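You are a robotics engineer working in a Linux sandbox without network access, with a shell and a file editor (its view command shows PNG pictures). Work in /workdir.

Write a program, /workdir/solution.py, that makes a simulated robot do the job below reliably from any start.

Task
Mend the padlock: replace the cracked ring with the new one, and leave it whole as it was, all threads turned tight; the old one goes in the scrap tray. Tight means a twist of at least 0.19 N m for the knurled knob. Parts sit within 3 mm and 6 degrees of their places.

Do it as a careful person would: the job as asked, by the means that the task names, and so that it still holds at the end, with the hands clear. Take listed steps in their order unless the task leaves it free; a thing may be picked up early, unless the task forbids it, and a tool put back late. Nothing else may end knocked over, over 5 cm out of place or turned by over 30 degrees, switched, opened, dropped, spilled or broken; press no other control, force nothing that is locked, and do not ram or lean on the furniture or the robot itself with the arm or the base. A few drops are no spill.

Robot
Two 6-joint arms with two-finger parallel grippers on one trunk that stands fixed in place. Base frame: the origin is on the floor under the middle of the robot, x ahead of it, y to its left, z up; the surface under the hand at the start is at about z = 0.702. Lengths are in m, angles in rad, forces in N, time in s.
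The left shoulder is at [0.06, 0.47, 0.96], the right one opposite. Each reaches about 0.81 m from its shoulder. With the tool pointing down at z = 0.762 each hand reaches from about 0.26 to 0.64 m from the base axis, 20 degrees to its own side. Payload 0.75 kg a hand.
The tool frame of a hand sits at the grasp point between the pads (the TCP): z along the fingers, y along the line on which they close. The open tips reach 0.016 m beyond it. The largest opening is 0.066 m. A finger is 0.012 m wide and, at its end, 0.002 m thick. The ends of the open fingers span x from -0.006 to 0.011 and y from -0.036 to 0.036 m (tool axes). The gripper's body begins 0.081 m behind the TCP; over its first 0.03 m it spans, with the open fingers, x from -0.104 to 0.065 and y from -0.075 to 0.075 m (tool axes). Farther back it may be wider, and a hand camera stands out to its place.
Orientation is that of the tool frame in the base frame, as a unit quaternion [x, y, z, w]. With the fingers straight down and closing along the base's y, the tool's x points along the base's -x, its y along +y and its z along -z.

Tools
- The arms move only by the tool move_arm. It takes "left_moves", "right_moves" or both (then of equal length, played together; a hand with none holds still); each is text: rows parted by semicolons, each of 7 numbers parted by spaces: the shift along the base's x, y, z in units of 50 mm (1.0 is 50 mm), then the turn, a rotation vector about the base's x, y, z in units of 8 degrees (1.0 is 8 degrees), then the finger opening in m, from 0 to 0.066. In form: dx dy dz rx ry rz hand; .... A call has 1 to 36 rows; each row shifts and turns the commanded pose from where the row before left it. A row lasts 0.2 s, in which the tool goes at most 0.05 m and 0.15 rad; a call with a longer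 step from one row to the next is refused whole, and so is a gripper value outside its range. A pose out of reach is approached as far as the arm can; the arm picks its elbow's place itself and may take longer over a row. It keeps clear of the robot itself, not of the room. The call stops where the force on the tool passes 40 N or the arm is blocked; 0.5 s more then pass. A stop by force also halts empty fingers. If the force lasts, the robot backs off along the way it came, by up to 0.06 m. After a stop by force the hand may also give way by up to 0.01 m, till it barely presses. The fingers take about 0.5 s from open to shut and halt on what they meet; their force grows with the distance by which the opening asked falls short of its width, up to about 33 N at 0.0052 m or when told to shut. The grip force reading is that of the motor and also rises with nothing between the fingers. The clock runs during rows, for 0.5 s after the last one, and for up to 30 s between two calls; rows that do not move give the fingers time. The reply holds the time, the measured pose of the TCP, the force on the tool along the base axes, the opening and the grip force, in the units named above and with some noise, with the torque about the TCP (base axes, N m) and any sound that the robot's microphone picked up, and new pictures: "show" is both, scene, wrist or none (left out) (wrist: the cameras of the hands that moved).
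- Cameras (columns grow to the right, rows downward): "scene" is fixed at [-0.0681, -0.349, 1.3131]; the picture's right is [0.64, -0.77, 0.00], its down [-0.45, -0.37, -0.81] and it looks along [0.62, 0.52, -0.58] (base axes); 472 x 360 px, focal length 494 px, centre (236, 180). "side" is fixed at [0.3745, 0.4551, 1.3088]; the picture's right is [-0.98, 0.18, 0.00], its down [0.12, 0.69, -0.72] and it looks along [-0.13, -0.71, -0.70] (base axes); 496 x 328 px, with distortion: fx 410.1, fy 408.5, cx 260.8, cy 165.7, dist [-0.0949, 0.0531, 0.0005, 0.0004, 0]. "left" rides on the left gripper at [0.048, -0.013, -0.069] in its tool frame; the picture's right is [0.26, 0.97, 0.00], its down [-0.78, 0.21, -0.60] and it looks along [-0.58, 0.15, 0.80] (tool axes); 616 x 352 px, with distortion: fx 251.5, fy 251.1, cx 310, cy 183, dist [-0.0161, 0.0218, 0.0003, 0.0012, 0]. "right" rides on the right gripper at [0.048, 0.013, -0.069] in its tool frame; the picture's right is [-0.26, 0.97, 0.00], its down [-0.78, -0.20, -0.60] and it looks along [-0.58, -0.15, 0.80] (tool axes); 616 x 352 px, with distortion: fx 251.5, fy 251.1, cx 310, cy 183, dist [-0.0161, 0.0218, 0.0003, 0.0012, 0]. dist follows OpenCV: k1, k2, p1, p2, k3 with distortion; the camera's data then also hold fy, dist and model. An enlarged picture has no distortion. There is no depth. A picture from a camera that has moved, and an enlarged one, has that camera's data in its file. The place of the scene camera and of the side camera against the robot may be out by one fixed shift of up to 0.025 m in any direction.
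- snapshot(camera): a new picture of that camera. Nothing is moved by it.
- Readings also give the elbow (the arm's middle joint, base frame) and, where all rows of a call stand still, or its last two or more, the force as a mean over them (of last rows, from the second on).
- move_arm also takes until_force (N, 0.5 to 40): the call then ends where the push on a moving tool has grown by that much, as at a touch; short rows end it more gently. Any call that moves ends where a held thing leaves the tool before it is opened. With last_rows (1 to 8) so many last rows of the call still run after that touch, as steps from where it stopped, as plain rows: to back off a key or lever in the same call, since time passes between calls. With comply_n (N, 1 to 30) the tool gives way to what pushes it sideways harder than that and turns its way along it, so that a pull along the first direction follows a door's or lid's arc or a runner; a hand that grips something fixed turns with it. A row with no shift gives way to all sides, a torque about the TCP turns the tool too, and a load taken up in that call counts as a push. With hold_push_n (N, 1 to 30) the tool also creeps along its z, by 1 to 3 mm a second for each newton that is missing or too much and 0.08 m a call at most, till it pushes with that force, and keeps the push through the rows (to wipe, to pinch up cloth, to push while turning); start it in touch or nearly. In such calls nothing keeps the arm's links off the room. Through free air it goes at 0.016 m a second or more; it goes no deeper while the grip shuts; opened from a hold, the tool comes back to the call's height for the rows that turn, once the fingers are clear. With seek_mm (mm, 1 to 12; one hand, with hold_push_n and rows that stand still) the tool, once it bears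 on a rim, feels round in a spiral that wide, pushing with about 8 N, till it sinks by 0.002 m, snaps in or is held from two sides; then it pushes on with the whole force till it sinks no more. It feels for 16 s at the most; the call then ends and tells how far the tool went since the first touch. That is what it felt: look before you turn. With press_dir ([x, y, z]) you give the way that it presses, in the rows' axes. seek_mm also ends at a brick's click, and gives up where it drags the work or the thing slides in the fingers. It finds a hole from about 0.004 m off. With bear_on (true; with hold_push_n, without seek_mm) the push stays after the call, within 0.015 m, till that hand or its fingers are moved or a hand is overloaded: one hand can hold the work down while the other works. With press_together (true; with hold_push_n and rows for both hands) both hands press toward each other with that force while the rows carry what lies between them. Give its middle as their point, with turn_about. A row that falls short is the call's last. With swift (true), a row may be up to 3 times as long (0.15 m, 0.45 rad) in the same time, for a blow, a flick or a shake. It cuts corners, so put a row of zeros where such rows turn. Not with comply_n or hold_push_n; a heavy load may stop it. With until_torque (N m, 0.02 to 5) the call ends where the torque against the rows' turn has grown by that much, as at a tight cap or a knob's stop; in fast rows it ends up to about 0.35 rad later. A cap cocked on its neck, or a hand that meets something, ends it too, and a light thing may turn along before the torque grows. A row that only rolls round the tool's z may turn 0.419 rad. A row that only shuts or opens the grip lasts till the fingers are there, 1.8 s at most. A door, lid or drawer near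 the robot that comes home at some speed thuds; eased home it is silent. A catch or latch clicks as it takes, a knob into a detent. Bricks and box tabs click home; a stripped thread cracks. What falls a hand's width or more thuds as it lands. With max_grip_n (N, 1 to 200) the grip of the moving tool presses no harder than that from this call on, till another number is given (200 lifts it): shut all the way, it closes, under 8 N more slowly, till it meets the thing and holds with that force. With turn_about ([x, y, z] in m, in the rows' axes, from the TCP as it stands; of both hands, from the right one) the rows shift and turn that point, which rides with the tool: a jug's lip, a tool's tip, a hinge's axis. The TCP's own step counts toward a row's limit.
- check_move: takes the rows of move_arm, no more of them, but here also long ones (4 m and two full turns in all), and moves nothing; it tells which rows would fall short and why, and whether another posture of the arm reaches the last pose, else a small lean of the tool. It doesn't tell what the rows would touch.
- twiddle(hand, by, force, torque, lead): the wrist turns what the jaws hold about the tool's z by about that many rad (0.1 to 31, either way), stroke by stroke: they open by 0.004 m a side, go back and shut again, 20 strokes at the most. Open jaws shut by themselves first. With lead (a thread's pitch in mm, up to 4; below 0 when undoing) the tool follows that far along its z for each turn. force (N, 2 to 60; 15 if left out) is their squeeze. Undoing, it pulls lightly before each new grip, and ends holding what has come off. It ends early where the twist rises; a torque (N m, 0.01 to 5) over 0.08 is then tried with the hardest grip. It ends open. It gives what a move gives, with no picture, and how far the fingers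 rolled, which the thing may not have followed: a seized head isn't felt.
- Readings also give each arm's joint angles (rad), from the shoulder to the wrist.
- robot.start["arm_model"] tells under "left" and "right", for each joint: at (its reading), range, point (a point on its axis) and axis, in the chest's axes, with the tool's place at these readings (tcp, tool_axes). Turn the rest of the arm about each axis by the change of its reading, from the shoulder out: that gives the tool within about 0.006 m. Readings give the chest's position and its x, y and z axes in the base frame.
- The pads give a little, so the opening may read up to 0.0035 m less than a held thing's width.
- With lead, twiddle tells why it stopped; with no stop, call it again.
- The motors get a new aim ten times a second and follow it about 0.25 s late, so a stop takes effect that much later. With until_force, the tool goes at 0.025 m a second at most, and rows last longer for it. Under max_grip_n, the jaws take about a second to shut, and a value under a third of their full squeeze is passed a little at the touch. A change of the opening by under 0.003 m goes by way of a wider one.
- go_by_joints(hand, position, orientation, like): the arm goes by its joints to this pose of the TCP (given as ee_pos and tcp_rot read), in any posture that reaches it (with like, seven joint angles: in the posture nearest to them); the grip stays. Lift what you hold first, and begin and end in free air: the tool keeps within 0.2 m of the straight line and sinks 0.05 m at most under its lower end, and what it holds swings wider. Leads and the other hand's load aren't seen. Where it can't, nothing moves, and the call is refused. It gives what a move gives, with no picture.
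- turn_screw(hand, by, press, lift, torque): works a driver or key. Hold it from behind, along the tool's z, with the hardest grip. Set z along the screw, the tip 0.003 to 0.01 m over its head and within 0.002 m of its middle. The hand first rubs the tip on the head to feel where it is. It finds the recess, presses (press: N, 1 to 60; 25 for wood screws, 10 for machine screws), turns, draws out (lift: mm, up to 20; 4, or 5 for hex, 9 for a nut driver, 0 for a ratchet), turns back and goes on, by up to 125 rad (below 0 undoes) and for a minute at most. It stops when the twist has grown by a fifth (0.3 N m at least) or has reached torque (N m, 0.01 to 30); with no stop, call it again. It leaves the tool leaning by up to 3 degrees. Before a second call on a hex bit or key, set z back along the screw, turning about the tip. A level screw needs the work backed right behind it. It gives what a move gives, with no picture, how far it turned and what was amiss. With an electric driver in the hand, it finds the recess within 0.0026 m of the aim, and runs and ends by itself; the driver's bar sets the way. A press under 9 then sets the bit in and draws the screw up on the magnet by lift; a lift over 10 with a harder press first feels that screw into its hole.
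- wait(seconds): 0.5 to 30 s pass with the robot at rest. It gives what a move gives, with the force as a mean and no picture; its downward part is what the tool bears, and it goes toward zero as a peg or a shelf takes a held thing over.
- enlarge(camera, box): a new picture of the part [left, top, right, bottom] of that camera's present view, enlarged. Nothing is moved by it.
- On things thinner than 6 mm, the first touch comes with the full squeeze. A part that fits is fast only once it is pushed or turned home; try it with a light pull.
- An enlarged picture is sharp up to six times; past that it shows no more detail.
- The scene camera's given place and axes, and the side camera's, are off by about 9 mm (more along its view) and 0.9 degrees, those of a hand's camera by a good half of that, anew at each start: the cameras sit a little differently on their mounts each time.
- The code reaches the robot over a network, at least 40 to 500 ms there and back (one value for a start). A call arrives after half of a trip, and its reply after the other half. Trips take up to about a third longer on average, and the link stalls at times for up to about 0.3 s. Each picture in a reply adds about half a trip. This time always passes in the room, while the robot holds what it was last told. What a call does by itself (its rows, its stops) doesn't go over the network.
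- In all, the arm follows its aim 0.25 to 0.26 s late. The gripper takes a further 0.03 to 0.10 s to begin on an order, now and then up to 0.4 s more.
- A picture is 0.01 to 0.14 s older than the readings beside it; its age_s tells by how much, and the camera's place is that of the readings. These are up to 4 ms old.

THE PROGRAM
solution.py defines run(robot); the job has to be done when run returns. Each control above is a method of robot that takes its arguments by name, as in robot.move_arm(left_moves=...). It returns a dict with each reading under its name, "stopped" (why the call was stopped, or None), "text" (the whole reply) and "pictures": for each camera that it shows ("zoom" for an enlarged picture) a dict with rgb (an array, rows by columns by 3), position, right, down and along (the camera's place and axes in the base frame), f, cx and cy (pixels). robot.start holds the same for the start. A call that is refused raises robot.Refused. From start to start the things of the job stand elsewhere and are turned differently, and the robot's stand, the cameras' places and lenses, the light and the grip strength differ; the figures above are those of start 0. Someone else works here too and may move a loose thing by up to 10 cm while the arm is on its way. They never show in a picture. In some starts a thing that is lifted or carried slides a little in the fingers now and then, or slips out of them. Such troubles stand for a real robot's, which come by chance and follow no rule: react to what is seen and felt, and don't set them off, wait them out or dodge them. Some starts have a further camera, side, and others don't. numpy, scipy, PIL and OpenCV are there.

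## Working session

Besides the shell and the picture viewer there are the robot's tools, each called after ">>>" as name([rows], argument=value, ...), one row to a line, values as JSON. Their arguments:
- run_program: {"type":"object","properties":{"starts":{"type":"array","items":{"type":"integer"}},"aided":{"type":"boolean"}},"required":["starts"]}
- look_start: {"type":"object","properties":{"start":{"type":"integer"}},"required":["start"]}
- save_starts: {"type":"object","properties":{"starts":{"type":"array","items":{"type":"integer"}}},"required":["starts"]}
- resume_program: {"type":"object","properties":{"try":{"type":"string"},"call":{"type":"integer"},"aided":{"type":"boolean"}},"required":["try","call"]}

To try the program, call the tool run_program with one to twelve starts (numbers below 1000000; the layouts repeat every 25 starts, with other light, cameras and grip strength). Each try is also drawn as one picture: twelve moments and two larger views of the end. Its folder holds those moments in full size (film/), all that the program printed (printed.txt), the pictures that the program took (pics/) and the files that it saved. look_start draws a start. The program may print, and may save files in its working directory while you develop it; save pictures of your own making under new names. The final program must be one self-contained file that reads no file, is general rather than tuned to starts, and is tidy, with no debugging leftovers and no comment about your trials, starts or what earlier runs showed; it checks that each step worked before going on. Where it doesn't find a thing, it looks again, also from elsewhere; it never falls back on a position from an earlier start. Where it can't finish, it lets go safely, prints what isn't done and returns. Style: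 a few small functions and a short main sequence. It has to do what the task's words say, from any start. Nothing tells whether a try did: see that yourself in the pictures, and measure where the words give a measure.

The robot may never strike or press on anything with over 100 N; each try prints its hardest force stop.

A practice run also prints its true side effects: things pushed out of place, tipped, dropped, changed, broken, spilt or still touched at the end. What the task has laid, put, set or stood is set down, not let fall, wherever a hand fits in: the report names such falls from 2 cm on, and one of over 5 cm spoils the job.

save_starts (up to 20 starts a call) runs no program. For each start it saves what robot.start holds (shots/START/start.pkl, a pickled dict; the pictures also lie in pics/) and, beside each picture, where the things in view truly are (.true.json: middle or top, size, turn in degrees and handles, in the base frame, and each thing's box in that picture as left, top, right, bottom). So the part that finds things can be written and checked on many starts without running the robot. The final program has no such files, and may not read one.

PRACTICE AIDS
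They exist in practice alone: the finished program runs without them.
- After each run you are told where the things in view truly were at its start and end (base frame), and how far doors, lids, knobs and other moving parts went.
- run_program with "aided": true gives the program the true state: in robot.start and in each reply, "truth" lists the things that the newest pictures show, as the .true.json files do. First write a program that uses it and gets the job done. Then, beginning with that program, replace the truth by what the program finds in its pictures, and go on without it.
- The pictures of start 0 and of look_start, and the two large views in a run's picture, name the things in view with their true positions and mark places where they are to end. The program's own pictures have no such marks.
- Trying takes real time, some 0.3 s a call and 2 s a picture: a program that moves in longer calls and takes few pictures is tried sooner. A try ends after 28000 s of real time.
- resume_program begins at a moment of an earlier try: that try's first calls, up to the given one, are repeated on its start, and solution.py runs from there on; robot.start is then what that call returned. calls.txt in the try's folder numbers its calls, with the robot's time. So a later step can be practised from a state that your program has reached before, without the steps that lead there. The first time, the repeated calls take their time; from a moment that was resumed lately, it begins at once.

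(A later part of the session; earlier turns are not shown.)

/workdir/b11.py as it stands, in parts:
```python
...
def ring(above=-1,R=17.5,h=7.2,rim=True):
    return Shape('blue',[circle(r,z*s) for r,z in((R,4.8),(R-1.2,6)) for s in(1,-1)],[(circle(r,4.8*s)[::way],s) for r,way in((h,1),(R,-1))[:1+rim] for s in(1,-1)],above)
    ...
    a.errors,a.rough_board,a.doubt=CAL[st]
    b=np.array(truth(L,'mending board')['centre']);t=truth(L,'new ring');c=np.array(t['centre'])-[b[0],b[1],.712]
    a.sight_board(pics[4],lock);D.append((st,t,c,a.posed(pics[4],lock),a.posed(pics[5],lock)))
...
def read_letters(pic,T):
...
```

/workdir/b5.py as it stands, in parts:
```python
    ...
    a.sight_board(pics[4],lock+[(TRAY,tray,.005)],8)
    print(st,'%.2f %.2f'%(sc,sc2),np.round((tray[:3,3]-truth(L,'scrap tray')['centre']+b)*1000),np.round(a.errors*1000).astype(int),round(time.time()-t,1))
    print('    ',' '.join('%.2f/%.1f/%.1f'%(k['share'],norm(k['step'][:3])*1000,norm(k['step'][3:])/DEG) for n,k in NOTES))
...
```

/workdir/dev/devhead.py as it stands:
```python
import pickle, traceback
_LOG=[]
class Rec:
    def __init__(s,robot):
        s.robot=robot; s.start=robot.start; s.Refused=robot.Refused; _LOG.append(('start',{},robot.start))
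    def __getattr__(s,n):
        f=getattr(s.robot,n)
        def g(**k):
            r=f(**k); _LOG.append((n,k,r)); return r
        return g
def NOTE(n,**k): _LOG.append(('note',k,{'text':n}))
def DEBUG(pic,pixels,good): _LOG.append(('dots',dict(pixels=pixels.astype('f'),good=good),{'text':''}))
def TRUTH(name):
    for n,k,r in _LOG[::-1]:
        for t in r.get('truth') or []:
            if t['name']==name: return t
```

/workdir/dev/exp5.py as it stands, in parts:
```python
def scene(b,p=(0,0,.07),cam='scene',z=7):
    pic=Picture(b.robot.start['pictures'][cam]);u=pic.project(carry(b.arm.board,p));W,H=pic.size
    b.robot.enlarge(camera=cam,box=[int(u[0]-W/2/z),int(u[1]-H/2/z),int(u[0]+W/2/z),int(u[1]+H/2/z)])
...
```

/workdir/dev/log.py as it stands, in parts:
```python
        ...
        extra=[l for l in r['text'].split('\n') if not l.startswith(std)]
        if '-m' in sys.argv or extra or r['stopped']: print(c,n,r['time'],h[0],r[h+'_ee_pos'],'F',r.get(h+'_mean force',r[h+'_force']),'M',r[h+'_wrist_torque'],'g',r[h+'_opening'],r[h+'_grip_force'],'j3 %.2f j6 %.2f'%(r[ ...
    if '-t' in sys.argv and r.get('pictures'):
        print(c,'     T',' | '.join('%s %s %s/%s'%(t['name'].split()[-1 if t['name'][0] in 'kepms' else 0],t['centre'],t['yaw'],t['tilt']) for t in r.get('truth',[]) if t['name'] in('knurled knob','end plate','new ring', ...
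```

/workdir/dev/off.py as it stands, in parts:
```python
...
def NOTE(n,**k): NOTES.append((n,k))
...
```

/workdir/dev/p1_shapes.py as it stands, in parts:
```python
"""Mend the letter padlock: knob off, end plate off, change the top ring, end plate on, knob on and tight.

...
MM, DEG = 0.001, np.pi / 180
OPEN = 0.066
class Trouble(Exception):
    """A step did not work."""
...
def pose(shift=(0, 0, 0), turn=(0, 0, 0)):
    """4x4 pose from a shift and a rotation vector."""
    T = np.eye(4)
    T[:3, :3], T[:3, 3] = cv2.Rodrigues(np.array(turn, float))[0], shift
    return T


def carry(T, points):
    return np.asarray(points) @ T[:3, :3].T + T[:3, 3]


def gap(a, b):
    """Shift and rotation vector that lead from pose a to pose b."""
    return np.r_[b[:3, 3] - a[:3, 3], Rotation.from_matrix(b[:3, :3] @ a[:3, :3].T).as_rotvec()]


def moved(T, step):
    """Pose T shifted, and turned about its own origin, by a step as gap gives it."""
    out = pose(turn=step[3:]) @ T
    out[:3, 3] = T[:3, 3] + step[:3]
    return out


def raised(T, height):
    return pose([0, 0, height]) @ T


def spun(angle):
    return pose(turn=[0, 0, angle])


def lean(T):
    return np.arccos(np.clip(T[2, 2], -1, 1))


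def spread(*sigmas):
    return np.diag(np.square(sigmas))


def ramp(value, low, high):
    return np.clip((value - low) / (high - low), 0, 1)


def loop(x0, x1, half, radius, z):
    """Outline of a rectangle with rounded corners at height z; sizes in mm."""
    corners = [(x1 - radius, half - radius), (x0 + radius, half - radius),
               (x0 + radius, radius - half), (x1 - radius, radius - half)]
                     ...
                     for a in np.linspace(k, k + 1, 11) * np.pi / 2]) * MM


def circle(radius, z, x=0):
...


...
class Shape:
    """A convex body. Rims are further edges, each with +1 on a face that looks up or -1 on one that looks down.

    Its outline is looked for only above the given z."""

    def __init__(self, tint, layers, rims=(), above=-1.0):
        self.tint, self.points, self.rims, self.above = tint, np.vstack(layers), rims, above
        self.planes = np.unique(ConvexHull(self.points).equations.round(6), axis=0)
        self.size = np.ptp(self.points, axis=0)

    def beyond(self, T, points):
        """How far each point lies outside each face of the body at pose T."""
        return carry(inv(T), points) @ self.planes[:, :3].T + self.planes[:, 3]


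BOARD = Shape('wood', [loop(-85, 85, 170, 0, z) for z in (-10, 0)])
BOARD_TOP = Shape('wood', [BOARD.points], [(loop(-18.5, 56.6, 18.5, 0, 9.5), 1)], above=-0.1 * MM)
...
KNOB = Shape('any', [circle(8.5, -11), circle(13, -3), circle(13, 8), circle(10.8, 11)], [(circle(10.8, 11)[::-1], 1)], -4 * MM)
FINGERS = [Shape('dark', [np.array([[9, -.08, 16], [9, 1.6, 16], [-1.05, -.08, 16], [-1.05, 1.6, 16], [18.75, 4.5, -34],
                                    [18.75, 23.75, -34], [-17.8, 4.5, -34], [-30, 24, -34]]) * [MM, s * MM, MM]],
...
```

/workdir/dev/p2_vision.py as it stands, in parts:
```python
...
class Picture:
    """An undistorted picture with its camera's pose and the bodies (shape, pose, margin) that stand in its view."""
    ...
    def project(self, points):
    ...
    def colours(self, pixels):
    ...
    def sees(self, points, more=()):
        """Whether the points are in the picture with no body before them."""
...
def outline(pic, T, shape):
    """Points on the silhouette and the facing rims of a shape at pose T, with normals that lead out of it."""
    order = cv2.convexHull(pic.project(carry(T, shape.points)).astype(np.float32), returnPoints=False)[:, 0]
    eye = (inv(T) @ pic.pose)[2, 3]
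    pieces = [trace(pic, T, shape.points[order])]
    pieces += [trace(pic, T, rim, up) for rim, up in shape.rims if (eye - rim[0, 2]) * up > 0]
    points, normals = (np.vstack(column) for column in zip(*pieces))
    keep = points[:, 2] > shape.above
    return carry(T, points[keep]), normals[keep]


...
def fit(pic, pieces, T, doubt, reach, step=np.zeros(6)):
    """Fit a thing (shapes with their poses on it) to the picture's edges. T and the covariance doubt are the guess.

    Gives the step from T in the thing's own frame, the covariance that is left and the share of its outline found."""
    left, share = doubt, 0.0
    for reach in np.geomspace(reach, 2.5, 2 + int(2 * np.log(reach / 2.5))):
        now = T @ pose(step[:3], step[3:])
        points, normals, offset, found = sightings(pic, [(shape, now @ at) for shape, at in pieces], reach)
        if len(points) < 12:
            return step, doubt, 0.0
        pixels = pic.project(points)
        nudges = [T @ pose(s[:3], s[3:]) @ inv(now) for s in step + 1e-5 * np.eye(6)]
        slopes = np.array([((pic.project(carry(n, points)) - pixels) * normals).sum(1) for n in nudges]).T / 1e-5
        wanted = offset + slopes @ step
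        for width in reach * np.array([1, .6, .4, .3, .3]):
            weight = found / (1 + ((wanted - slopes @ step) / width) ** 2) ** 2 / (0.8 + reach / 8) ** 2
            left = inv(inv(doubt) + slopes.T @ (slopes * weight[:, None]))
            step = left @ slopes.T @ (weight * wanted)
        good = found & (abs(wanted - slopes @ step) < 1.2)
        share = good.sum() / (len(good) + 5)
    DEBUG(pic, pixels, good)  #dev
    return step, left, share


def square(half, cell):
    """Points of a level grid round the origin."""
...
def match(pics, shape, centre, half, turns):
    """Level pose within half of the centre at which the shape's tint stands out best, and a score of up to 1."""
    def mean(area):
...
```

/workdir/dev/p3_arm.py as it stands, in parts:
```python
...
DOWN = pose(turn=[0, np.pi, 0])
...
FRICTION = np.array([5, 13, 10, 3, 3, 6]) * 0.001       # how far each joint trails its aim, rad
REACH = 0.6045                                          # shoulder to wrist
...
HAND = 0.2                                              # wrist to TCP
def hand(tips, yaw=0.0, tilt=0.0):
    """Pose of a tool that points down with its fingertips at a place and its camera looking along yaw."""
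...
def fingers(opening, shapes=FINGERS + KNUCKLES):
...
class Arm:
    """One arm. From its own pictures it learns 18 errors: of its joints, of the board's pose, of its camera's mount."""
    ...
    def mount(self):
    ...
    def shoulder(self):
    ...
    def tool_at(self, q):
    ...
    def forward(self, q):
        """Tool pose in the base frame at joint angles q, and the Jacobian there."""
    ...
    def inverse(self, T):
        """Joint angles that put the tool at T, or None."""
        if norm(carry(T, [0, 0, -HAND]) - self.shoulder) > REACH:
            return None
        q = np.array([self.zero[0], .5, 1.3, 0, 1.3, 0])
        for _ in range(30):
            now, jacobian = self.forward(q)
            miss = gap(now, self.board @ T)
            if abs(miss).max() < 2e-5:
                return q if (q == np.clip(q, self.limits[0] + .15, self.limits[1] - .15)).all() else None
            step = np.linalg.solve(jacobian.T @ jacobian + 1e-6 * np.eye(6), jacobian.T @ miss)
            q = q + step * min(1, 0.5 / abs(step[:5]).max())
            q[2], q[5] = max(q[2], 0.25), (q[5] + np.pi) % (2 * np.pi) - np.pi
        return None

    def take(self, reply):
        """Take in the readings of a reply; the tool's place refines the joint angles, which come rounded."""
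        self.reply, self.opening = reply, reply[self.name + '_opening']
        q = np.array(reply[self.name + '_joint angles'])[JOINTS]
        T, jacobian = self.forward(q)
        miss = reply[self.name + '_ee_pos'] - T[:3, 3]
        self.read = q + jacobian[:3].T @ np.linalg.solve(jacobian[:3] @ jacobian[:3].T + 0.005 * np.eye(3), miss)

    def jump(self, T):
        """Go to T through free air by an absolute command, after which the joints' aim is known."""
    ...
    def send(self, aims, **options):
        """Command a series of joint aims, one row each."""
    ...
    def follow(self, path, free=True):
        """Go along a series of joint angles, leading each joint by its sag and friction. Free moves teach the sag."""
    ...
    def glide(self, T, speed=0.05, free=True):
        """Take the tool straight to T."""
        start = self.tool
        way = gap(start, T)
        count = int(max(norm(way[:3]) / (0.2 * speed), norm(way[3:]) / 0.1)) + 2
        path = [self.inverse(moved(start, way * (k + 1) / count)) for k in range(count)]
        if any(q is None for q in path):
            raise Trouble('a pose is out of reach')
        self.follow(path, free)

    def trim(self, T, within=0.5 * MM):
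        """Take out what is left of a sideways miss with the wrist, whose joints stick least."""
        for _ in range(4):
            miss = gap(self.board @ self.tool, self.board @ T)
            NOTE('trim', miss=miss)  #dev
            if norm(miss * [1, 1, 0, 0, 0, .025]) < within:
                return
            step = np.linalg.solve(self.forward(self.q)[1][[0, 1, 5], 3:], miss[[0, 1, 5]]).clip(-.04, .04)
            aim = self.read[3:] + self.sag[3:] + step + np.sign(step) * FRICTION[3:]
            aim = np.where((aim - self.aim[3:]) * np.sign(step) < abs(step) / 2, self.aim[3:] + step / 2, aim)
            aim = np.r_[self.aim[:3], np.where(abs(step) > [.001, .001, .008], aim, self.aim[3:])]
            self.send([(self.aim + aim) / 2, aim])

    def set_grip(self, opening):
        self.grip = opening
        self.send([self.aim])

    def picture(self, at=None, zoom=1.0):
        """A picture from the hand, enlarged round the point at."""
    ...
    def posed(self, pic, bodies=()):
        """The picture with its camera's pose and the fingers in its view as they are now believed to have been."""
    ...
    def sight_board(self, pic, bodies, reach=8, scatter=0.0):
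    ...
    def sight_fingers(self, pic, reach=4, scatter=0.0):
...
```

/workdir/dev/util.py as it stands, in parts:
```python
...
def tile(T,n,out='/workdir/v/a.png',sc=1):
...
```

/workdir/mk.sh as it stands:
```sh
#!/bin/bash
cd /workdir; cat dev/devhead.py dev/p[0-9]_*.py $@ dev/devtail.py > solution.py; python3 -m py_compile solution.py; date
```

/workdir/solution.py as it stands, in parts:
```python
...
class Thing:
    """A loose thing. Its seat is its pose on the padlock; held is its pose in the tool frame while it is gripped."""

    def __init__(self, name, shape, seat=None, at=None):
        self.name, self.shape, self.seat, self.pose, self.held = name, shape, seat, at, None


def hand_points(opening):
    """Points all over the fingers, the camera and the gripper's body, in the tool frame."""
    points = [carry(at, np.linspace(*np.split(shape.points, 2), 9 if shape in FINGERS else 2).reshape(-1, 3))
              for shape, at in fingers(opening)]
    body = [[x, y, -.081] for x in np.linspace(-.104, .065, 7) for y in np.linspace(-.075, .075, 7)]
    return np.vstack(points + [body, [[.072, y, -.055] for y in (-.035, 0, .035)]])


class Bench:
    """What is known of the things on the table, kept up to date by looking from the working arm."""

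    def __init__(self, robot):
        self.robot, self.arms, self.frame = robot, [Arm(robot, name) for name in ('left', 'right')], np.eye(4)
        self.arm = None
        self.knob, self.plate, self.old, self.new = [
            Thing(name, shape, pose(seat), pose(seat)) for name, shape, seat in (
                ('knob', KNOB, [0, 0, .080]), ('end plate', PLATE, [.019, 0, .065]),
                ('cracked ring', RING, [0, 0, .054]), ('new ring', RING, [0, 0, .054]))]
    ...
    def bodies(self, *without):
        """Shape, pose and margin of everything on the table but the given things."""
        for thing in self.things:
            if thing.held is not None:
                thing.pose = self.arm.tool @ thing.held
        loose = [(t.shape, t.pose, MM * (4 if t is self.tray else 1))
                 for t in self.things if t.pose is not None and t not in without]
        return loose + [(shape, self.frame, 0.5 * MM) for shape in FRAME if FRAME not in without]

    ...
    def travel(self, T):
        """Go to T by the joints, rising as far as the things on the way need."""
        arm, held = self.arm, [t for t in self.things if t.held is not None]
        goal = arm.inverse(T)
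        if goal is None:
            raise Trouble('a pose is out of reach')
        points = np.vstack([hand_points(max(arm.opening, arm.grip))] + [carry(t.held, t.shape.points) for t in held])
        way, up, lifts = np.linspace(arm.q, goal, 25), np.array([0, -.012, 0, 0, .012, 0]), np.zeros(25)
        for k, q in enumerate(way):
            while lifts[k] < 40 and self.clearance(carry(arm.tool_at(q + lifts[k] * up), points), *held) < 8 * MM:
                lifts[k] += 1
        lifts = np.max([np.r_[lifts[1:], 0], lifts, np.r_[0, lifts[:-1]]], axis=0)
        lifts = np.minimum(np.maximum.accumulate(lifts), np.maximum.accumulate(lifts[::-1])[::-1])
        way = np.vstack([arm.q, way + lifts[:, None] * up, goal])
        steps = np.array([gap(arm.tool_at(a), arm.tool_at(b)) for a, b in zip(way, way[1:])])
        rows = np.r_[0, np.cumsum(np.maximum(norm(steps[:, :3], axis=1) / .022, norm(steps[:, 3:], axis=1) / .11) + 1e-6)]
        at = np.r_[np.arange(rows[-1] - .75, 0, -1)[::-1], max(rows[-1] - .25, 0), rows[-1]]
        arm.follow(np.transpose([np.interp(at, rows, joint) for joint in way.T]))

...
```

View /workdir/v/a.png

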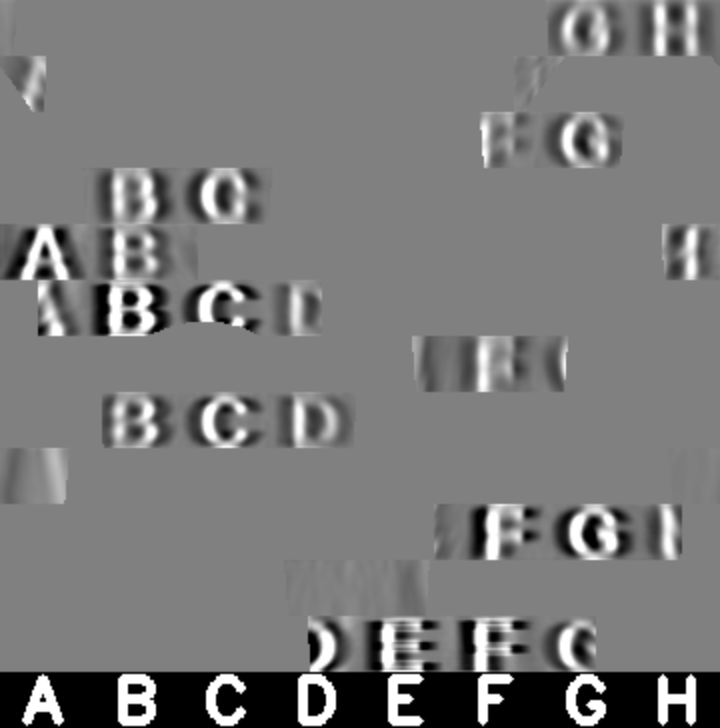

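```bash
cd /workdir && mkdir -p dev/v7 && cp dev/p[0-9]_*.py dev/exp5.py dev/v7/ && python3 - <<'EOF'
def sub(f,a,b):
    s=open(f).read();assert s.count(a)==1,(f,a,s.count(a));open(f,'w').write(s.replace(a,b))
f='dev/p1_shapes.py'
sub(f,"""    return np.arccos(np.clip(T[2, 2], -1, 1))""","""    return np.arccos(np.clip(T[..., 2, 2], -1, 1))""")
sub(f,'''def lean(T):''','''def pitched(angle):
    return pose(turn=[0, angle, 0])


def lean(T):''')
s=open(f).read()
a=s.index("BOARD = Shape");b=s.index("FINGERS = [")
s=s[:a]+'''def distance(points, bodies):
    """Distance of each point from the nearest of the bodies, each a shape with its pose."""
    return np.min([shape.beyond(T, points).max(axis=-1) for shape, T, *_ in bodies], axis=0)


def box(xs, ys, zs):
    return Shape('any', [[[x * MM, y * MM, z * MM] for x in xs for y in ys for z in zs]])


BOARD = Shape('wood', [loop(-85, 85, 170, 0, z) for z in (-10, 0)])
BOARD_TOP = Shape('wood', [BOARD.points], [(loop(-18.5, 56.6, 18.5, 0, 9.5), 1)], above=-0.1 * MM)
POCKET = box((-36, 73), (-36, 36), (0, 9.5))
GROUND = [(shape, np.eye(4)) for shape in (POCKET, BOARD, box((-900, 900), (-900, 900), (-200, -10)))]
TRAY = Shape('red', [loop(-42.5, 42.5, 37.5, 5, z) for z in (-11, 11)])
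TRAY_WALLS = [box((39.5 * s, 42.5 * s), (-37.5, 37.5), (-11, 11)) for s in (1, -1)] + [
    box((-42.5, 42.5), (34.5 * s, 37.5 * s), (-11, 11)) for s in (1, -1)] + [box((-42.5, 42.5), (-37.5, 37.5), (-11, -7))]
STUD_TOP = 79 * MM
FRAME = [Shape('brass', [loop(-17.8, 55.8, 17.8, 11.4, z) for z in (9.5, 12)], above=11 * MM),
         Shape('any', [circle(17.7, 12), circle(17.7, 46.8), circle(16.5, 48)], above=13 * MM),
         Shape('any', [circle(6, z, 44) for z in (12, 61)], above=13 * MM),
         Shape('any', [circle(2.9, z, 44) for z in (61, 69)], above=62 * MM),
         Shape('any', [circle(6, z) for z in (48, 61)], above=49 * MM),
         Shape('any', [circle(3.8, 61), circle(3.8, 77.7), circle(2.7, 79)], above=62 * MM)]
RING = Shape('blue', [circle(r, z * s) for r, z in ((17.7, 4.8), (16.5, 6)) for s in (1, -1)],
             [(circle(r, 4.8 * s)[::way], s) for r, way in ((7.2, 1), (17.7, -1)) for s in (1, -1)], 4 * MM)
PLATE = Shape('brass', [loop(-36.8, 36.8, 17.8, 11.4, z) for z in (-4, 4)],
              [(circle(4.4, 4 * s, x), s) for x in (25, -19) for s in (1, -1)])
KNOB = Shape('any', [circle(8.5, -11), circle(13, -3), circle(13, 8), circle(10.8, 11)],
             [(circle(10.8, 11)[::-1], 1), (circle(8.5, -11)[::-1], -1)], -4 * MM)
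'''+s[b:]
s=s.replace('''    Its outline is looked for only above the given z."""''','''    Its outline is looked for only above the given z; on a body with two faces, above means toward the camera."""''')
open(f,'w').write(s)

f='dev/p2_vision.py'
sub(f,'''    eye = (inv(T) @ pic.pose)[2, 3]
''','''    eye = (inv(T) @ pic.pose)[:3, 3]
''')
sub(f,"if (eye - rim[0, 2]) * up > 0]","if (eye[2] - rim[0, 2]) * up > 0]")
sub(f,"    keep = points[:, 2] > shape.above\n","""    face = round(eye[2] / norm(eye)) if len(shape.rims) > 1 else 1
    keep = (points[:, 2] * face > shape.above) | (face == 0)
""")
sub(f,'''    left, share = doubt, 0.0
    for reach in np.geomspace(reach, 2.5, 2 + int(2 * np.log(reach / 2.5))):''','''    left, share, grain = doubt, 0.0, max(1, pic.f / 400)
    for reach in grain * np.geomspace(reach, 2.5, 2 + int(2 * np.log(reach / 2.5))):''')
sub(f,"< 1.2)","< 1.2 * grain)")
open(f,'a').write('''def read_letters(pic, T):
    """The pose T of a ring, turned so that the letters A to H run upright from its x axis; None if they can't be read."""
    def strokes(band):
        return cv2.GaussianBlur(band, (0, 0), 1) - cv2.blur(np.tile(band, 3), (21, 1))[:, 360:720]

    def likeness(flip, turn):
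        wanted = np.roll(np.rot90(letters, 2 * flip), turn, 1) * seen
        return (shown * wanted).sum() / (norm(shown) * norm(wanted) + 1e-6)

    angle, z = np.meshgrid(np.arange(360) * DEG, np.linspace(4.1, -4.1, 28) * MM)
    outward = np.dstack([np.cos(angle), np.sin(angle), 0 * z])
    points = carry(T, outward * RING.size[0] / 2 + z[..., None] * [0, 0, 1])
    rays = pic.pose[:3, 3] - points
    seen = pic.sees(points) & ((outward @ T[:3, :3].T * rays).sum(axis=2) > 0.15 * norm(rays, axis=2))
    letters = np.zeros(z.shape, np.float32)
    for k, letter in enumerate('ABCDEFGH'):
        cv2.putText(letters, letter, (45 * k + 11, 24), cv2.FONT_HERSHEY_SIMPLEX, 1, 1, 4)
    letters, shown = strokes(letters), strokes(pic.colours(pic.project(points))[..., 1]) * seen
    score, flip, turn = max((likeness(flip, turn), flip, turn) for flip in (0, 1) for turn in range(360))
    NOTE('letters', score=float(score), flip=flip, turn=turn, seen=seen.mean())  #dev
    return T @ spun(turn * DEG) @ pose(turn=[flip * np.pi, 0, 0]) if score > 0.6 and seen.mean() > 0.2 else None


''')

f='dev/p3_arm.py'
sub(f,'''        """Joint angles that put the tool at T, or None."""
        if norm(carry(T, [0, 0, -HAND]) - self.shoulder) > REACH:
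            return None
''','''        """Joint angles that put the tool at T, leaning it a little at the end of the reach; or None."""
        wrist = carry(T, [0, 0, -HAND]) - self.shoulder
        short = max(norm(wrist) - REACH, 0)
        if short > 0.012:
            return None
        T = moved(T, np.r_[0, 0, 0, np.cross(T[:3, 2], wrist) / REACH * short / HAND])
''')
sub(f,'''    def take(self, reply):''','''    def effort(self, tools):
        """How awkward each of the tool poses is; infinite where it is out of reach."""
        wrist = tools[..., :3, 3] - HAND * tools[..., :3, 2] - self.shoulder
        stretch, tilt = norm(wrist, axis=-1), np.pi - lean(tools)
        roll = np.arctan2((tools[..., :3, 1] * wrist).sum(axis=-1), -(tools[..., :3, 0] * wrist).sum(axis=-1))
        return np.where((stretch < REACH) & (tilt < 50 * DEG) & (abs(roll) < 2.8),
                        tilt + 0.01 * roll ** 2 + 0.15 * ramp(stretch, REACH - 0.02, REACH), np.inf)

    def take(self, reply):''')
s=open(f).read()
a=s.index("    def trim(self");b=s.index("    def set_grip")
s=s[:a]+'''    def trim(self, T):
        """Take out a small sideways miss with the wrist, whose joints stick least."""
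        miss = gap(self.board @ self.tool, self.board @ T)
        step = np.linalg.solve(self.forward(self.q)[1][[0, 1, 5], 3:], miss[[0, 1, 5]]).clip(-.04, .04)
        aim = self.read[3:] + self.sag[3:] + step + np.sign(step) * FRICTION[3:]
        aim = np.where((aim - self.aim[3:]) * np.sign(step) < abs(step) / 2, self.aim[3:] + step / 2, aim)
        aim = np.r_[self.aim[:3], np.where(abs(step) > [.0015, .0015, .015], aim, self.aim[3:])]
        self.send([(self.aim + aim) / 2, aim])

    def settle(self, T, within=1.2 * MM):
        """Take the tool straight to T and go on correcting till it is that near, seen from above."""
        for _ in range(8):
            miss = gap(self.tool, T)
            NOTE('settle', miss=miss)  #dev
            if abs(miss[2]) > 1.3 * MM or norm(miss * [1, 1, 0, .06, .06, .06]) > 5 * MM:
                self.glide(T)
            elif norm(miss * [1, 1, 0, 0, 0, .02]) > within:
                self.trim(T)
            else:
                return
        if norm(gap(self.tool, T)[:3]) > 4 * MM:
            raise Trouble('something is in the way of the hand')

    def lower(self, T):
        """Feel down to T in short steps, stopping at what is in the way; gives the height that is left."""
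        for height in np.arange(-1.5 * MM, self.tool[2, 3] - T[2, 3] - MM, 4.5 * MM)[::-1]:
            self.glide(raised(T, height), free=False)
            if self.tool[2, 3] - T[2, 3] > height + 3.5 * MM:
                break
        NOTE('lowered', miss=gap(self.tool, T))  #dev
        return self.tool[2, 3] - T[2, 3]

    def roll(self, turn, **options):
        """Open or shut the fingers as grip says, then roll the wrist."""
        self.send(np.linspace(self.aim, self.aim + [0, 0, 0, 0, 0, turn], int(abs(turn) / 0.41) + 2), **options)

'''+s[b:]
open(f,'w').write(s)
EOF
cat > dev/p4_bench.py <<'EOF'
# ---------------------------------------------------------------- the bench: what lies where

HOVER = 0.038
ABOUT = np.arange(-180, 180, 15) * DEG
FLAT = spread(.005, .005, .0004, .005, .005, .1)
ASKEW = spread(.005, .005, .005, .2, .2, .2)
GRIPPED = spread(.003, .001, .003, .02, .1, .03)


class Thing:
    """A loose thing. Its seat is its pose on the padlock; held is its pose in the tool frame while it is gripped."""

    def __init__(self, name, shape, seat=(0, 0, 0), pinch=(0, 0, 0), turns=ABOUT):
        self.name, self.shape, self.held, self.lost = name, shape, None, False
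        self.seat = self.pose = pose(np.array(seat) * MM)
        self.grasp = DOWN @ pose(np.array(pinch) * -MM)
        self.grasps = np.array([spun(turn) @ pitched(pitch) @ self.grasp @ pose([0, 0, -4 * MM * abs(np.sin(2 * pitch))])
                                for turn in turns for pitch in np.arange(-180, 180, 10) * DEG])


def hand_points(opening):
    """Points all over the fingers, the camera and the gripper's body, in the tool frame."""
    points = [carry(at, np.linspace(shape.points[:, None], shape.points, 7).reshape(-1, 3)) for shape, at in fingers(opening)]
    body, camera = np.mgrid[-104:66:13, -75:76:15, -81:-80], np.mgrid[36:73:12, -36:37:12, -55:-54]
    return np.unique(np.vstack(points + [grid.reshape(3, -1).T * MM for grid in (body, camera)]).round(4), axis=0)


class Bench:
    """What is known of the things on the table, kept up to date by looking from the working arm."""

    def __init__(self, robot):
        self.robot, self.arms, self.frame = robot, [Arm(robot, name) for name in ('left', 'right')], np.eye(4)
        self.arm = None
        self.knob, self.plate, self.old, self.new, self.tray = self.things = [
            Thing('knob', KNOB, (0, 0, 80), (0.8, 0, 9)), Thing('end plate', PLATE, (19, 0, 65), (3.5, 0, 14), (0, np.pi)),
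            Thing('cracked ring', RING, (0, 0, 54), (3.5, 0, 13.5)), Thing('new ring', RING, (0, 0, 54), (3.5, 0, 13)),
            Thing('scrap tray', TRAY)]
        self.new.lost = self.tray.lost = True

    @property
    def load(self):
        return [thing for thing in self.things if thing.held is not None]

    def bodies(self, *without):
        """Shape, pose and margin of everything on the table but the given things."""
        for thing in self.load:
            thing.pose = self.arm.tool @ thing.held
        loose = [(shape, t.pose, MM * (4 if t is self.tray else 1)) for t in self.things if not t.lost and t not in without
                 for shape in (TRAY_WALLS if t is self.tray else [t.shape])]
        return loose + [(shape, self.frame, 0.5 * MM) for shape in FRAME if FRAME not in without]

    def clearance(self, tool, points, *without):
        """Room between points on the tool and all but the given things; more is asked for far from the fingertips."""
        placed = carry(tool, points)
        low = placed[:, 2] < max(0.115, placed[:, 2].min() + MM)
        return (distance(placed[low], self.bodies(*without) + GROUND) - 7 * MM * ramp(points[low, 2], .01, -.04)).min()

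    def fits(self, tool, thing, gape):
        """Whether the hand has room at a pose, opened that much wider than the thing, and the arm can take it there."""
        points = hand_points(thing.shape.size[1] + gape)
        return self.clearance(tool, points, thing) > 1.5 * MM and self.arm.inverse(tool) is not None

    def rest(self, thing, T):
        """The pose T, laid flat or on its side, whichever is nearer, and let down on what is under it."""
        axis, tilt = np.cross([0, 0, 1], T[:3, 2]), lean(T)
        T = moved(T, np.r_[0, 0, .02, axis / (norm(axis) + 1e-9) * (round(tilt / (90 * DEG)) * 90 * DEG - tilt)])
        bodies = [body for body in self.bodies(thing) if body[0] is not KNOB] + GROUND
        for _ in range(30):
            T = raised(T, -max(distance(carry(T, thing.shape.points), bodies).min() - 0.01 * MM, 0))
        return T

    def travel(self, T):
        """Go to T by the joints, rising as far as the things on the way need."""
        arm, goal = self.arm, self.arm.inverse(T)
        if goal is None:
            raise Trouble('a pose is out of reach')
        points = np.vstack([hand_points(max(arm.opening, arm.grip))] + [carry(t.held, t.shape.points) for t in self.load])
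        way, up, lifts = np.linspace(arm.q, goal, 25), np.array([0, -.012, 0, 0, .012, 0]), np.zeros(25)
        for k, q in enumerate(way):
            while lifts[k] < 40 and self.clearance(arm.tool_at(q + lifts[k] * up), points, *self.load) < 8 * MM:
                lifts[k] += 1
        lifts = np.max([np.r_[lifts[1:], 0], lifts, np.r_[0, lifts[:-1]]], axis=0)
        lifts = np.minimum(np.maximum.accumulate(lifts), np.maximum.accumulate(lifts[::-1])[::-1])
        way = np.vstack([arm.q, way + lifts[:, None] * up, goal])
        steps = np.array([gap(arm.tool_at(a), arm.tool_at(b)) for a, b in zip(way, way[1:])])
        rows = np.r_[0, np.cumsum(np.maximum(norm(steps[:, :3], axis=1) / .022, norm(steps[:, 3:], axis=1) / .11) + 1e-6)]
        at = np.r_[np.arange(rows[-1] - .75, 0, -1)[::-1], max(rows[-1] - .25, 0), rows[-1]]
        arm.follow(np.transpose([np.interp(at, rows, joint) for joint in way.T]))

    def face(self, point, away):
        """Turn the hand's camera on a point, the fingers open and that far away."""
        tools = np.array([pose(point, [0, 0, yaw]) @ pitched(-tilt) @ DOWN @ pose([0.3 * away - .02, 0, -away])
                          for yaw in ABOUT for tilt in np.arange(0, 50, 5) * DEG])
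        effort, self.arm.grip = self.arm.effort(tools), OPEN
        for tool in tools[np.argsort(effort)[:np.isfinite(effort).sum()]]:
            sight = np.linspace(point, carry(tool, self.arm.mount[:3, 3]), 30)[8:]
            if self.clearance(tool, hand_points(OPEN)) > 0.01 and distance(sight, self.bodies(*self.things)).min() > .015:
                return self.travel(tool)
        raise Trouble('a place is out of sight')

    def look(self):
        """A whole picture from the hand, with the arm's errors and the pose of the padlock's frame corrected by it."""
        pic = self.arm.picture()
        if self.arm.sight_board(pic, self.bodies()):
            self.arm.posed(pic, self.bodies(FRAME))
            step, _, share = fit(pic, [(s, np.eye(4)) for s in FRAME], self.frame, spread(.001, .001, *[1e-5] * 3, .02), 4)
            if share > 0.6:
                self.frame = self.frame @ pose(step[:3], step[3:])
            NOTE('frame', T=self.frame, share=share)  #dev
        return pic

    def inspect(self, thing, doubt=None):
        """Correct a thing's pose by a close look. It counts as lost if it is not about where it was believed to be."""
        eye = self.look().pose[:3, 3]
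        zoom = np.clip(0.85 * norm(eye - thing.pose[:3, 3]) / thing.shape.size[0], 1, 2.5)
        pic = self.arm.posed(self.arm.picture(thing.pose[:3, 3], zoom), self.bodies(thing))
        if thing.held is not None:
            tries = [(thing.pose, self.arm.tool, GRIPPED)]
        elif doubt is None:
            tries = [(self.rest(thing, thing.pose), np.eye(4), FLAT), (thing.pose, np.eye(4), ASKEW)]
        else:
            tries = [(thing.pose, np.eye(4), doubt)]
        share, T = locate(pic, thing.shape, tries)
        NOTE('inspect', thing=thing.name, step=gap(thing.pose, T), share=share, T=T)  #dev
        thing.lost = share < 0.6
        if thing.lost:
            raise Trouble('the %s is not where it should be' % thing.name)
        lettered = read_letters(pic, T) if thing is self.new else None
        thing.pose, thing.read = T if lettered is None else lettered, lettered is not None
        if thing.held is not None:
            thing.held = inv(self.arm.tool) @ thing.pose
            NOTE('held', step=gap(inv(thing.grasp), thing.held))  #dev

    def visit(self, thing):
        self.face(thing.pose[:3, 3], 0.05 + thing.shape.size[0])
        self.inspect(thing)

    def find(self, thing):
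        """Look for a lost thing round where it was last seen."""
        if thing.lost and thing.held is None:
            centre, pics = thing.pose[:3, 3] * [1, 1, 0], []
            for shift in [0, 0, 0], [-.08, 0, 0], [.08, 0, 0], [0, .12, 0], [0, -.12, 0]:
                self.face(centre + shift, 0.2)
                pics.append(self.arm.posed(self.look(), self.bodies()))
                if self.pick_out(thing, pics):
                    return self.visit(thing)
            raise Trouble('the %s is not to be found' % thing.name)

    def pick_out(self, thing, pics):
        score, T = match(pics, thing.shape, [0, 0, thing.shape.size[2] / 2], .3, [0] if thing.shape is RING else ABOUT / 2)
        NOTE('match', thing=thing.name, score=score, T=T)  #dev
        if score > 0.45:
            thing.pose, thing.lost = T, False
        return not thing.lost

    def park(self, arm):
        arm.jump(inv(arm.board) @ hand([.33, .42 * np.sign(arm.pivots[0][1]), 1.03]))

    def survey(self):
        pics = [Picture(data) for name, data in self.robot.start['pictures'].items() if name in ('scene', 'side')]
        for arm in self.arms:
            arm.lens.read, arm.lens.opening = arm.read, arm.opening
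            pics.append(arm.posed(arm.lens))
        _, board = match(pics, BOARD, [.45, 0, .712], .35, np.arange(-90, 90, 6) * DEG)
        arm, other = sorted(self.arms, key=lambda arm: norm(arm.pivots[1] - board[:3, 3]))
        self.arm, arm.rough_board = arm, board
        self.park(other)
        side = np.sign(arm.shoulder[1])
        arm.jump(hand([-.1, .01 * side, .2], -15 * DEG * side))
        pics = [arm.picture()]
        arm.sight_fingers(pics[0], 16, 6 * MM)
        doubt = arm.doubt
        arm.sight_board(pics[0], [], 25, 25 * MM)
        for yaw in (70 * DEG * side, -100 * DEG * side):
            self.travel(hand([-.03, .02 * side - .04 * np.sin(yaw) * (yaw * side < 0), .15], yaw))
            pics.append(arm.picture())
        self.pick_out(self.tray, [arm.posed(pic, self.bodies()) for pic in pics])
        for reach in (16, 8):
            arm.doubt = doubt
            seen = [arm.sight_board(pic, self.bodies(), reach) for pic in pics]
        for thing in self.tray, self.new:
            self.pick_out(thing, [arm.posed(pic, self.bodies(thing)) for pic in pics])
            self.find(thing)


EOF
cat >> dev/p2_vision.py <<'EOF'
def locate(pic, shape, tries):
    """Share of the outline found and pose of the best fit; each try is a pose, the axes of its doubt, and the doubt."""
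    fits = []
    for x, y in (0, 0), (1, 0), (-1, 0), (.5, 1), (-.5, 1), (.5, -1), (-.5, -1):
        for T, axes, doubt in tries:
            about = pose(T[:3, 3] - axes[:3, 3]) @ axes
            step, _, share = fit(pic, [(shape, inv(about) @ T)], about, doubt, 10, np.r_[x, y, 0, 0, 0, 0] * 6 * MM)
            fits.append((share, about @ pose(step[:3], step[3:]) @ inv(about) @ T))
            if share > 0.8:
                return fits[-1]
    return max(fits, key=lambda found: found[0])


EOF
cat > dev/p5_job.py <<'EOF'
# ---------------------------------------------------------------- handling

GAPE = 14 * MM          # how much wider than a thing the fingers come down round it
RELEASE = 6 * MM        # and how much wider they open to let it go


def easiest(bench, thing, tools, cost, gape):
    """The cheapest row of tool poses at all of which the hand fits, or None."""
    for row in tools[np.argsort(cost)[:min(np.isfinite(cost).sum(), 500)]]:
        if all(bench.fits(tool, thing, gape) for tool in row):
            return row[0]
    return None


def choose_grasp(bench, thing, to_seat):
    """Tool pose in which to take a thing; if it is to go on the padlock, one that also suits its seat, if there is one."""
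    for places in ([thing.pose, thing.seat], [thing.pose])[not to_seat:]:
        tools = np.array(places) @ thing.grasps[:, None]
        cost = bench.arm.effort(tools).sum(axis=1) - 1.5 * lean(thing.grasps)
        for gape in (GAPE, RELEASE):
            tool = easiest(bench, thing, tools, cost, gape)
            if tool is not None:
                return tool, thing.shape.size[1] + gape
    raise Trouble('the %s cannot be reached' % thing.name)


def take_hold(bench, thing):
    """Note the thing as held, if the shut fingers stand as far apart as it is wide."""
    if abs(bench.arm.opening - thing.shape.size[1]) > 4.5 * MM:
        raise Trouble('the fingers missed the %s' % thing.name)
    thing.held = inv(bench.arm.tool) @ thing.pose
    thing.held[1, 3] = 0


def pick(bench, thing, to_seat=False):
    """Take a thing and lift it clear, unless it is in the hand already."""
    arm = bench.arm
    if thing.held is not None:
        return
    for looks in range(4):
        tool, arm.grip = choose_grasp(bench, thing, to_seat)
        if looks and norm(gap(arm.tool, raised(tool, HOVER)) * [1, 1, 1, .03, .03, .03]) < 0.012:
            break
        bench.travel(raised(tool, HOVER))
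        bench.inspect(thing)
    else:
        raise Trouble('the %s is not seen clearly' % thing.name)
    arm.settle(raised(tool, thing.shape.size[2]), 2 * MM)
    arm.settle(tool)
    arm.set_grip(0)
    take_hold(bench, thing)
    arm.glide(raised(arm.tool, HOVER), 0.03)
    bench.inspect(thing)


def let_go(bench, thing):
    """Open the fingers, draw back, and see where the thing has come to lie."""
    arm = bench.arm
    thing.pose, thing.held = arm.tool @ thing.held, None
    arm.set_grip(arm.opening + RELEASE)
    arm.glide(raised(arm.tool, HOVER))
    bench.inspect(thing)


def stances(thing):
    """Poses in which the hand can stand the held thing on the origin."""
    poses = np.array([spun(yaw) @ pitched(tilt) @ DOWN @ thing.held for yaw in ABOUT for tilt in np.arange(-45, 50, 5) * DEG])
    poses[:, :3, 3] = np.outer((poses[:, 2, :3] @ thing.shape.points.T).min(axis=1), [0, 0, -1])
    return poses


def set_down(bench, thing, places, cost, gape):
    """Set the held thing down, as upright as may be, in the best of the given poses."""
    arm, tools = bench.arm, places @ inv(thing.held)
    tool = easiest(bench, thing, tools.reshape(-1, 1, 4, 4), (cost + arm.effort(tools) + 5 * lean(places)).ravel(), gape)
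    if tool is None:
        raise Trouble('there is no room to set the %s down' % thing.name)
    NOTE('set down', T=tool @ thing.held, tool=tool)  #dev
    bench.travel(raised(tool, HOVER))
    arm.settle(raised(tool, 22 * MM), 2 * MM)
    arm.glide(raised(tool, 8 * MM))
    if arm.lower(raised(tool, -2 * MM)) > 10 * MM:
        raise Trouble('something is under the %s' % thing.name)
    let_go(bench, thing)


def lay_by(bench, thing):
    """Set the held thing down on a free part of the board."""
    cell, grid = 5 * MM, square(0.2, 5 * MM)
    room = np.minimum(distance(grid + [0, 0, cell], bench.bodies(thing) + [(TRAY, bench.tray.pose), GROUND[0]]),
                      (BOARD.size / 2 - abs(grid))[..., :2].min(axis=-1) + cell) - thing.shape.size[1] / 2
    spots = grid[::2, ::2][room[::2, ::2] > 8 * MM]
    places = np.array([pose(spot) for spot in spots])[:, None] @ stances(thing)
    ends = [places[..., :2, 3] + places[..., :2, 0] * side * np.diff(thing.shape.size[:2]) / 2 for side in (1, -1)]
    room = np.min([room[tuple(np.moveaxis(np.rint(end / cell).astype(int) + len(grid) // 2, -1, 0))] for end in ends], axis=0)
    cost = np.where(room > 8 * MM, 0.5 * ramp(room, 0.025, 0) + norm(spots, axis=1)[:, None], np.inf)
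    set_down(bench, thing, places, cost, GAPE + RELEASE)


def slip_on(bench, thing, seat, slack):
    """Lower the held thing over the spindle till it is within the slack of its seat."""
    arm, clear = bench.arm, STUD_TOP + thing.shape.size[2] / 2 - seat[2, 3] + 4 * MM
    bench.travel(raised(seat, clear + 12 * MM) @ inv(thing.held))
    for attempt in range(7):
        bench.inspect(thing)
        nudge = 1.2 * MM * (attempt > 1) * np.array([np.cos(2.5 * attempt), np.sin(2.5 * attempt), 0])
        tool = pose(nudge) @ bench.frame @ seat @ inv(thing.held)
        arm.settle(raised(tool, clear), 0.6 * MM)
        if arm.lower(tool) < slack:
            return
        bench.look(); scene(bench)  #dev
        arm.glide(raised(tool, clear + 6 * MM), free=False)
    raise Trouble('the %s does not go over the spindle' % thing.name)


def recover(bench):
    """After a trouble: see whether the hand still holds its load, and draw back."""
    arm = bench.arm
    for thing in bench.load:
        if abs(arm.opening - thing.shape.size[1]) > 4.5 * MM:
            thing.pose, thing.held, thing.lost = arm.tool @ thing.held, None, True
    if not bench.load:
        arm.set_grip(min(arm.opening + RELEASE, OPEN))
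    arm.glide(raised(arm.tool, 0.05), free=False)
    arm.jump(arm.tool)


# ---------------------------------------------------------------- the thread

STROKE = 5.2                        # rad that the wrist rolls at a go
RISE = 1.25 * MM * STROKE / (2 * np.pi)
THREAD = 8 * MM                     # how far the knob runs on the spindle
UPRIGHT = spread(.002, .002, .002, .005, .005, .01)


def on_knob(bench, at, roll):
    """Tool pose that grips the upright knob at a place, the wrist rolled that far."""
    outward = at - bench.arm.shoulder
    return pose(at, [0, 0, np.arctan2(outward[1], outward[0]) + roll]) @ bench.knob.grasp


def reach_for_knob(bench, roll):
    arm, knob = bench.arm, bench.knob
    arm.grip = KNOB.size[1] + GAPE
    bench.travel(raised(on_knob(bench, knob.pose[:3, 3], roll), 0.028))
    bench.inspect(knob, UPRIGHT)
    arm.settle(raised(on_knob(bench, knob.pose[:3, 3], roll), 0.02), 2 * MM)


def stroke(bench, way, **options):
    """Grip the knob afresh and roll it by one stroke: off for way 1, on for way -1."""
    arm, knob = bench.arm, bench.knob
    if arm.grip == 0:
        arm.grip = KNOB.size[1] + GAPE
        arm.roll(-way * STROKE / 2 - arm.aim[5])
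        bench.inspect(knob, UPRIGHT)
    arm.settle(on_knob(bench, knob.pose[:3, 3], -way * STROKE / 2))
    arm.grip = 0
    arm.roll(way * STROKE, **options)
    knob.pose = raised(knob.pose, way * RISE)


def comes_off(bench):
    """Pull lightly on the gripped knob. It is off if it rises and the end plate is seen to stay; else let it back."""
    arm, start, aim = bench.arm, bench.arm.tool, bench.arm.aim
    for pull in (5 * MM, 8 * MM):
        arm.glide(raised(start, pull), free=False)
        NOTE('pull', step=gap(start, arm.tool))  #dev
        if arm.tool[2, 3] - start[2, 3] > 3.5 * MM:
            pic = arm.posed(arm.picture(), [(KNOB, arm.tool @ inv(bench.knob.grasp), 3 * MM)])
            pieces = [(PLATE, bench.plate.seat)] + [(shape, np.eye(4)) for shape in FRAME[:2]]
            stays, follows = [fit(pic, pieces, T @ bench.frame, spread(*[.0007] * 2, *[1e-5] * 3, .01), 3)[2]
                              for T in (np.eye(4), arm.tool @ inv(start))]
            NOTE('pulled', stays=stays, follows=follows)  #dev
            if stays > follows:
                return True
            break
    arm.send(np.linspace(arm.aim, aim, 3))
    return False


# ---------------------------------------------------------------- the steps; each is repeated till it sees its work done

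def unscrew(bench, knob):
    arm = bench.arm
    reach_for_knob(bench, -STROKE / 2)
    for _ in range(12):
        stroke(bench, 1)
        hold = inv(arm.tool) @ knob.pose
        if knob.pose[2, 3] - knob.seat[2, 3] > THREAD - 1.5 * RISE and comes_off(bench):
            knob.pose = arm.tool @ hold
            take_hold(bench, knob)
            return True
    raise Trouble('the knob does not come off')


def set_aside(bench, thing):
    bench.find(thing)
    if thing.held is None and distance(carry(thing.pose, thing.shape.points), bench.bodies(*bench.things)).min() > 0.01:
        return True
    pick(bench, thing)
    if thing is bench.knob:
        bench.arm.glide(raised(bench.arm.tool, 0.02))
    lay_by(bench, thing)


def scrap(bench, ring):
    tray = bench.tray
    bench.find(ring)
    if ring.held is None:
        bench.find(tray)
        bench.visit(tray)
        if distance(ring.pose[:3, 3], [(TRAY, tray.pose)]) < 0:
            return True
    pick(bench, ring)
    places = pose(carry(tray.pose, [0, 0, -7 * MM])) @ stances(ring)
    set_down(bench, ring, places, 0, RELEASE)


def fit_on(bench, thing):
    bench.find(thing)
    miss = gap(thing.pose, bench.frame @ thing.seat)
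    NOTE('seated', miss=miss)  #dev
    if thing.held is None and norm(miss[:3]) < 2.5 * MM and norm(miss[3:]) < 4 * DEG:
        return True
    pick(bench, thing, to_seat=True)
    tool = thing.seat @ inv(thing.held)
    if thing.lost or np.isinf(bench.arm.effort(tool)) or not bench.fits(raised(tool, 3 * MM), thing, RELEASE):
        return lay_by(bench, thing)
    slip_on(bench, thing, thing.seat, 3 * MM)
    let_go(bench, thing)


def start_thread(bench, knob):
    arm = bench.arm
    bench.find(knob)
    pick(bench, knob)
    if knob.lost or lean(knob.held) < 176 * DEG or abs(knob.held[0, 3] - MM) > 2.5 * MM:
        return lay_by(bench, knob)
    seat = on_knob(bench, knob.seat[:3, 3] + [0, 0, THREAD], STROKE / 2) @ inv(knob.grasp)
    knob.held = pose(knob.held[:3, 3]) @ DOWN
    slip_on(bench, knob, seat, 3 * MM)
    scene(bench)  #dev
    arm.roll(-STROKE)
    knob.pose = arm.tool @ knob.held
    NOTE('started', T=knob.pose); scene(bench)  #dev
    if not comes_off(bench):
        knob.held = None
        return True


def tighten(bench, knob):
    arm = bench.arm
    for _ in range(10):
        try:
            stroke(bench, -1, until_torque=0.12, max_grip_n=12)
        except Trouble as trouble:
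            print(trouble)
            break
    scene(bench)  #dev
    arm.set_grip(KNOB.size[1] + GAPE)
    arm.glide(raised(arm.tool, 0.03), free=False)
    arm.jump(arm.tool)
    reach_for_knob(bench, 0.5)
    arm.settle(on_knob(bench, knob.pose[:3, 3], 0.5))
    arm.grip = 0
    arm.send([arm.aim] * 4, max_grip_n=200)
    for _ in range(14):
        aim = arm.aim - [0, 0, 0, 0, 0, .03]
        arm.send([aim] * 3)
        NOTE('twist', lag=arm.aim - arm.read, q=arm.read[5], torque=arm.reply[arm.name + '_wrist_torque'])
        if abs(arm.reply[arm.name + '_wrist_torque'][2]) > 0.4:
            break
    scene(bench)
    arm.set_grip(KNOB.size[1] + GAPE)
    arm.glide(raised(arm.tool, 0.05), free=False)
    return True


def scene(b,p=(0,0,.07),cam='scene',z=6):  #dev
    pic=Picture(b.robot.start['pictures'][cam]);u=pic.project(carry(b.arm.board,p));W,H=pic.size  #dev
    b.robot.enlarge(camera=cam,box=[int(u[0]-W/2/z),int(u[1]-H/2/z),int(u[0]+W/2/z),int(u[1]+H/2/z)])  #dev


def persist(bench, step, thing):
    """Repeat a step till it finds its work done."""
    for _ in range(6):
        NOTE('STEP', step=step.__name__, thing=thing.name)  #dev
        try:
            if step(bench, thing):
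                return
        except Trouble as trouble:
            print('%s; trying again' % trouble)
            NOTE('TROUBLE', why=str(trouble))  #dev
            recover(bench)
    raise Trouble('no success with the %s' % thing.name)


def run(robot):
    bench = Bench(robot)
    bench.survey()
    for step, thing in ((unscrew, bench.knob), (set_aside, bench.knob), (set_aside, bench.plate), (scrap, bench.old),
                        (fit_on, bench.new), (fit_on, bench.plate), (start_thread, bench.knob), (tighten, bench.knob)):
        persist(bench, step, thing)
EOF
./mk.sh
```

```text
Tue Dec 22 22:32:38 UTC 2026
```

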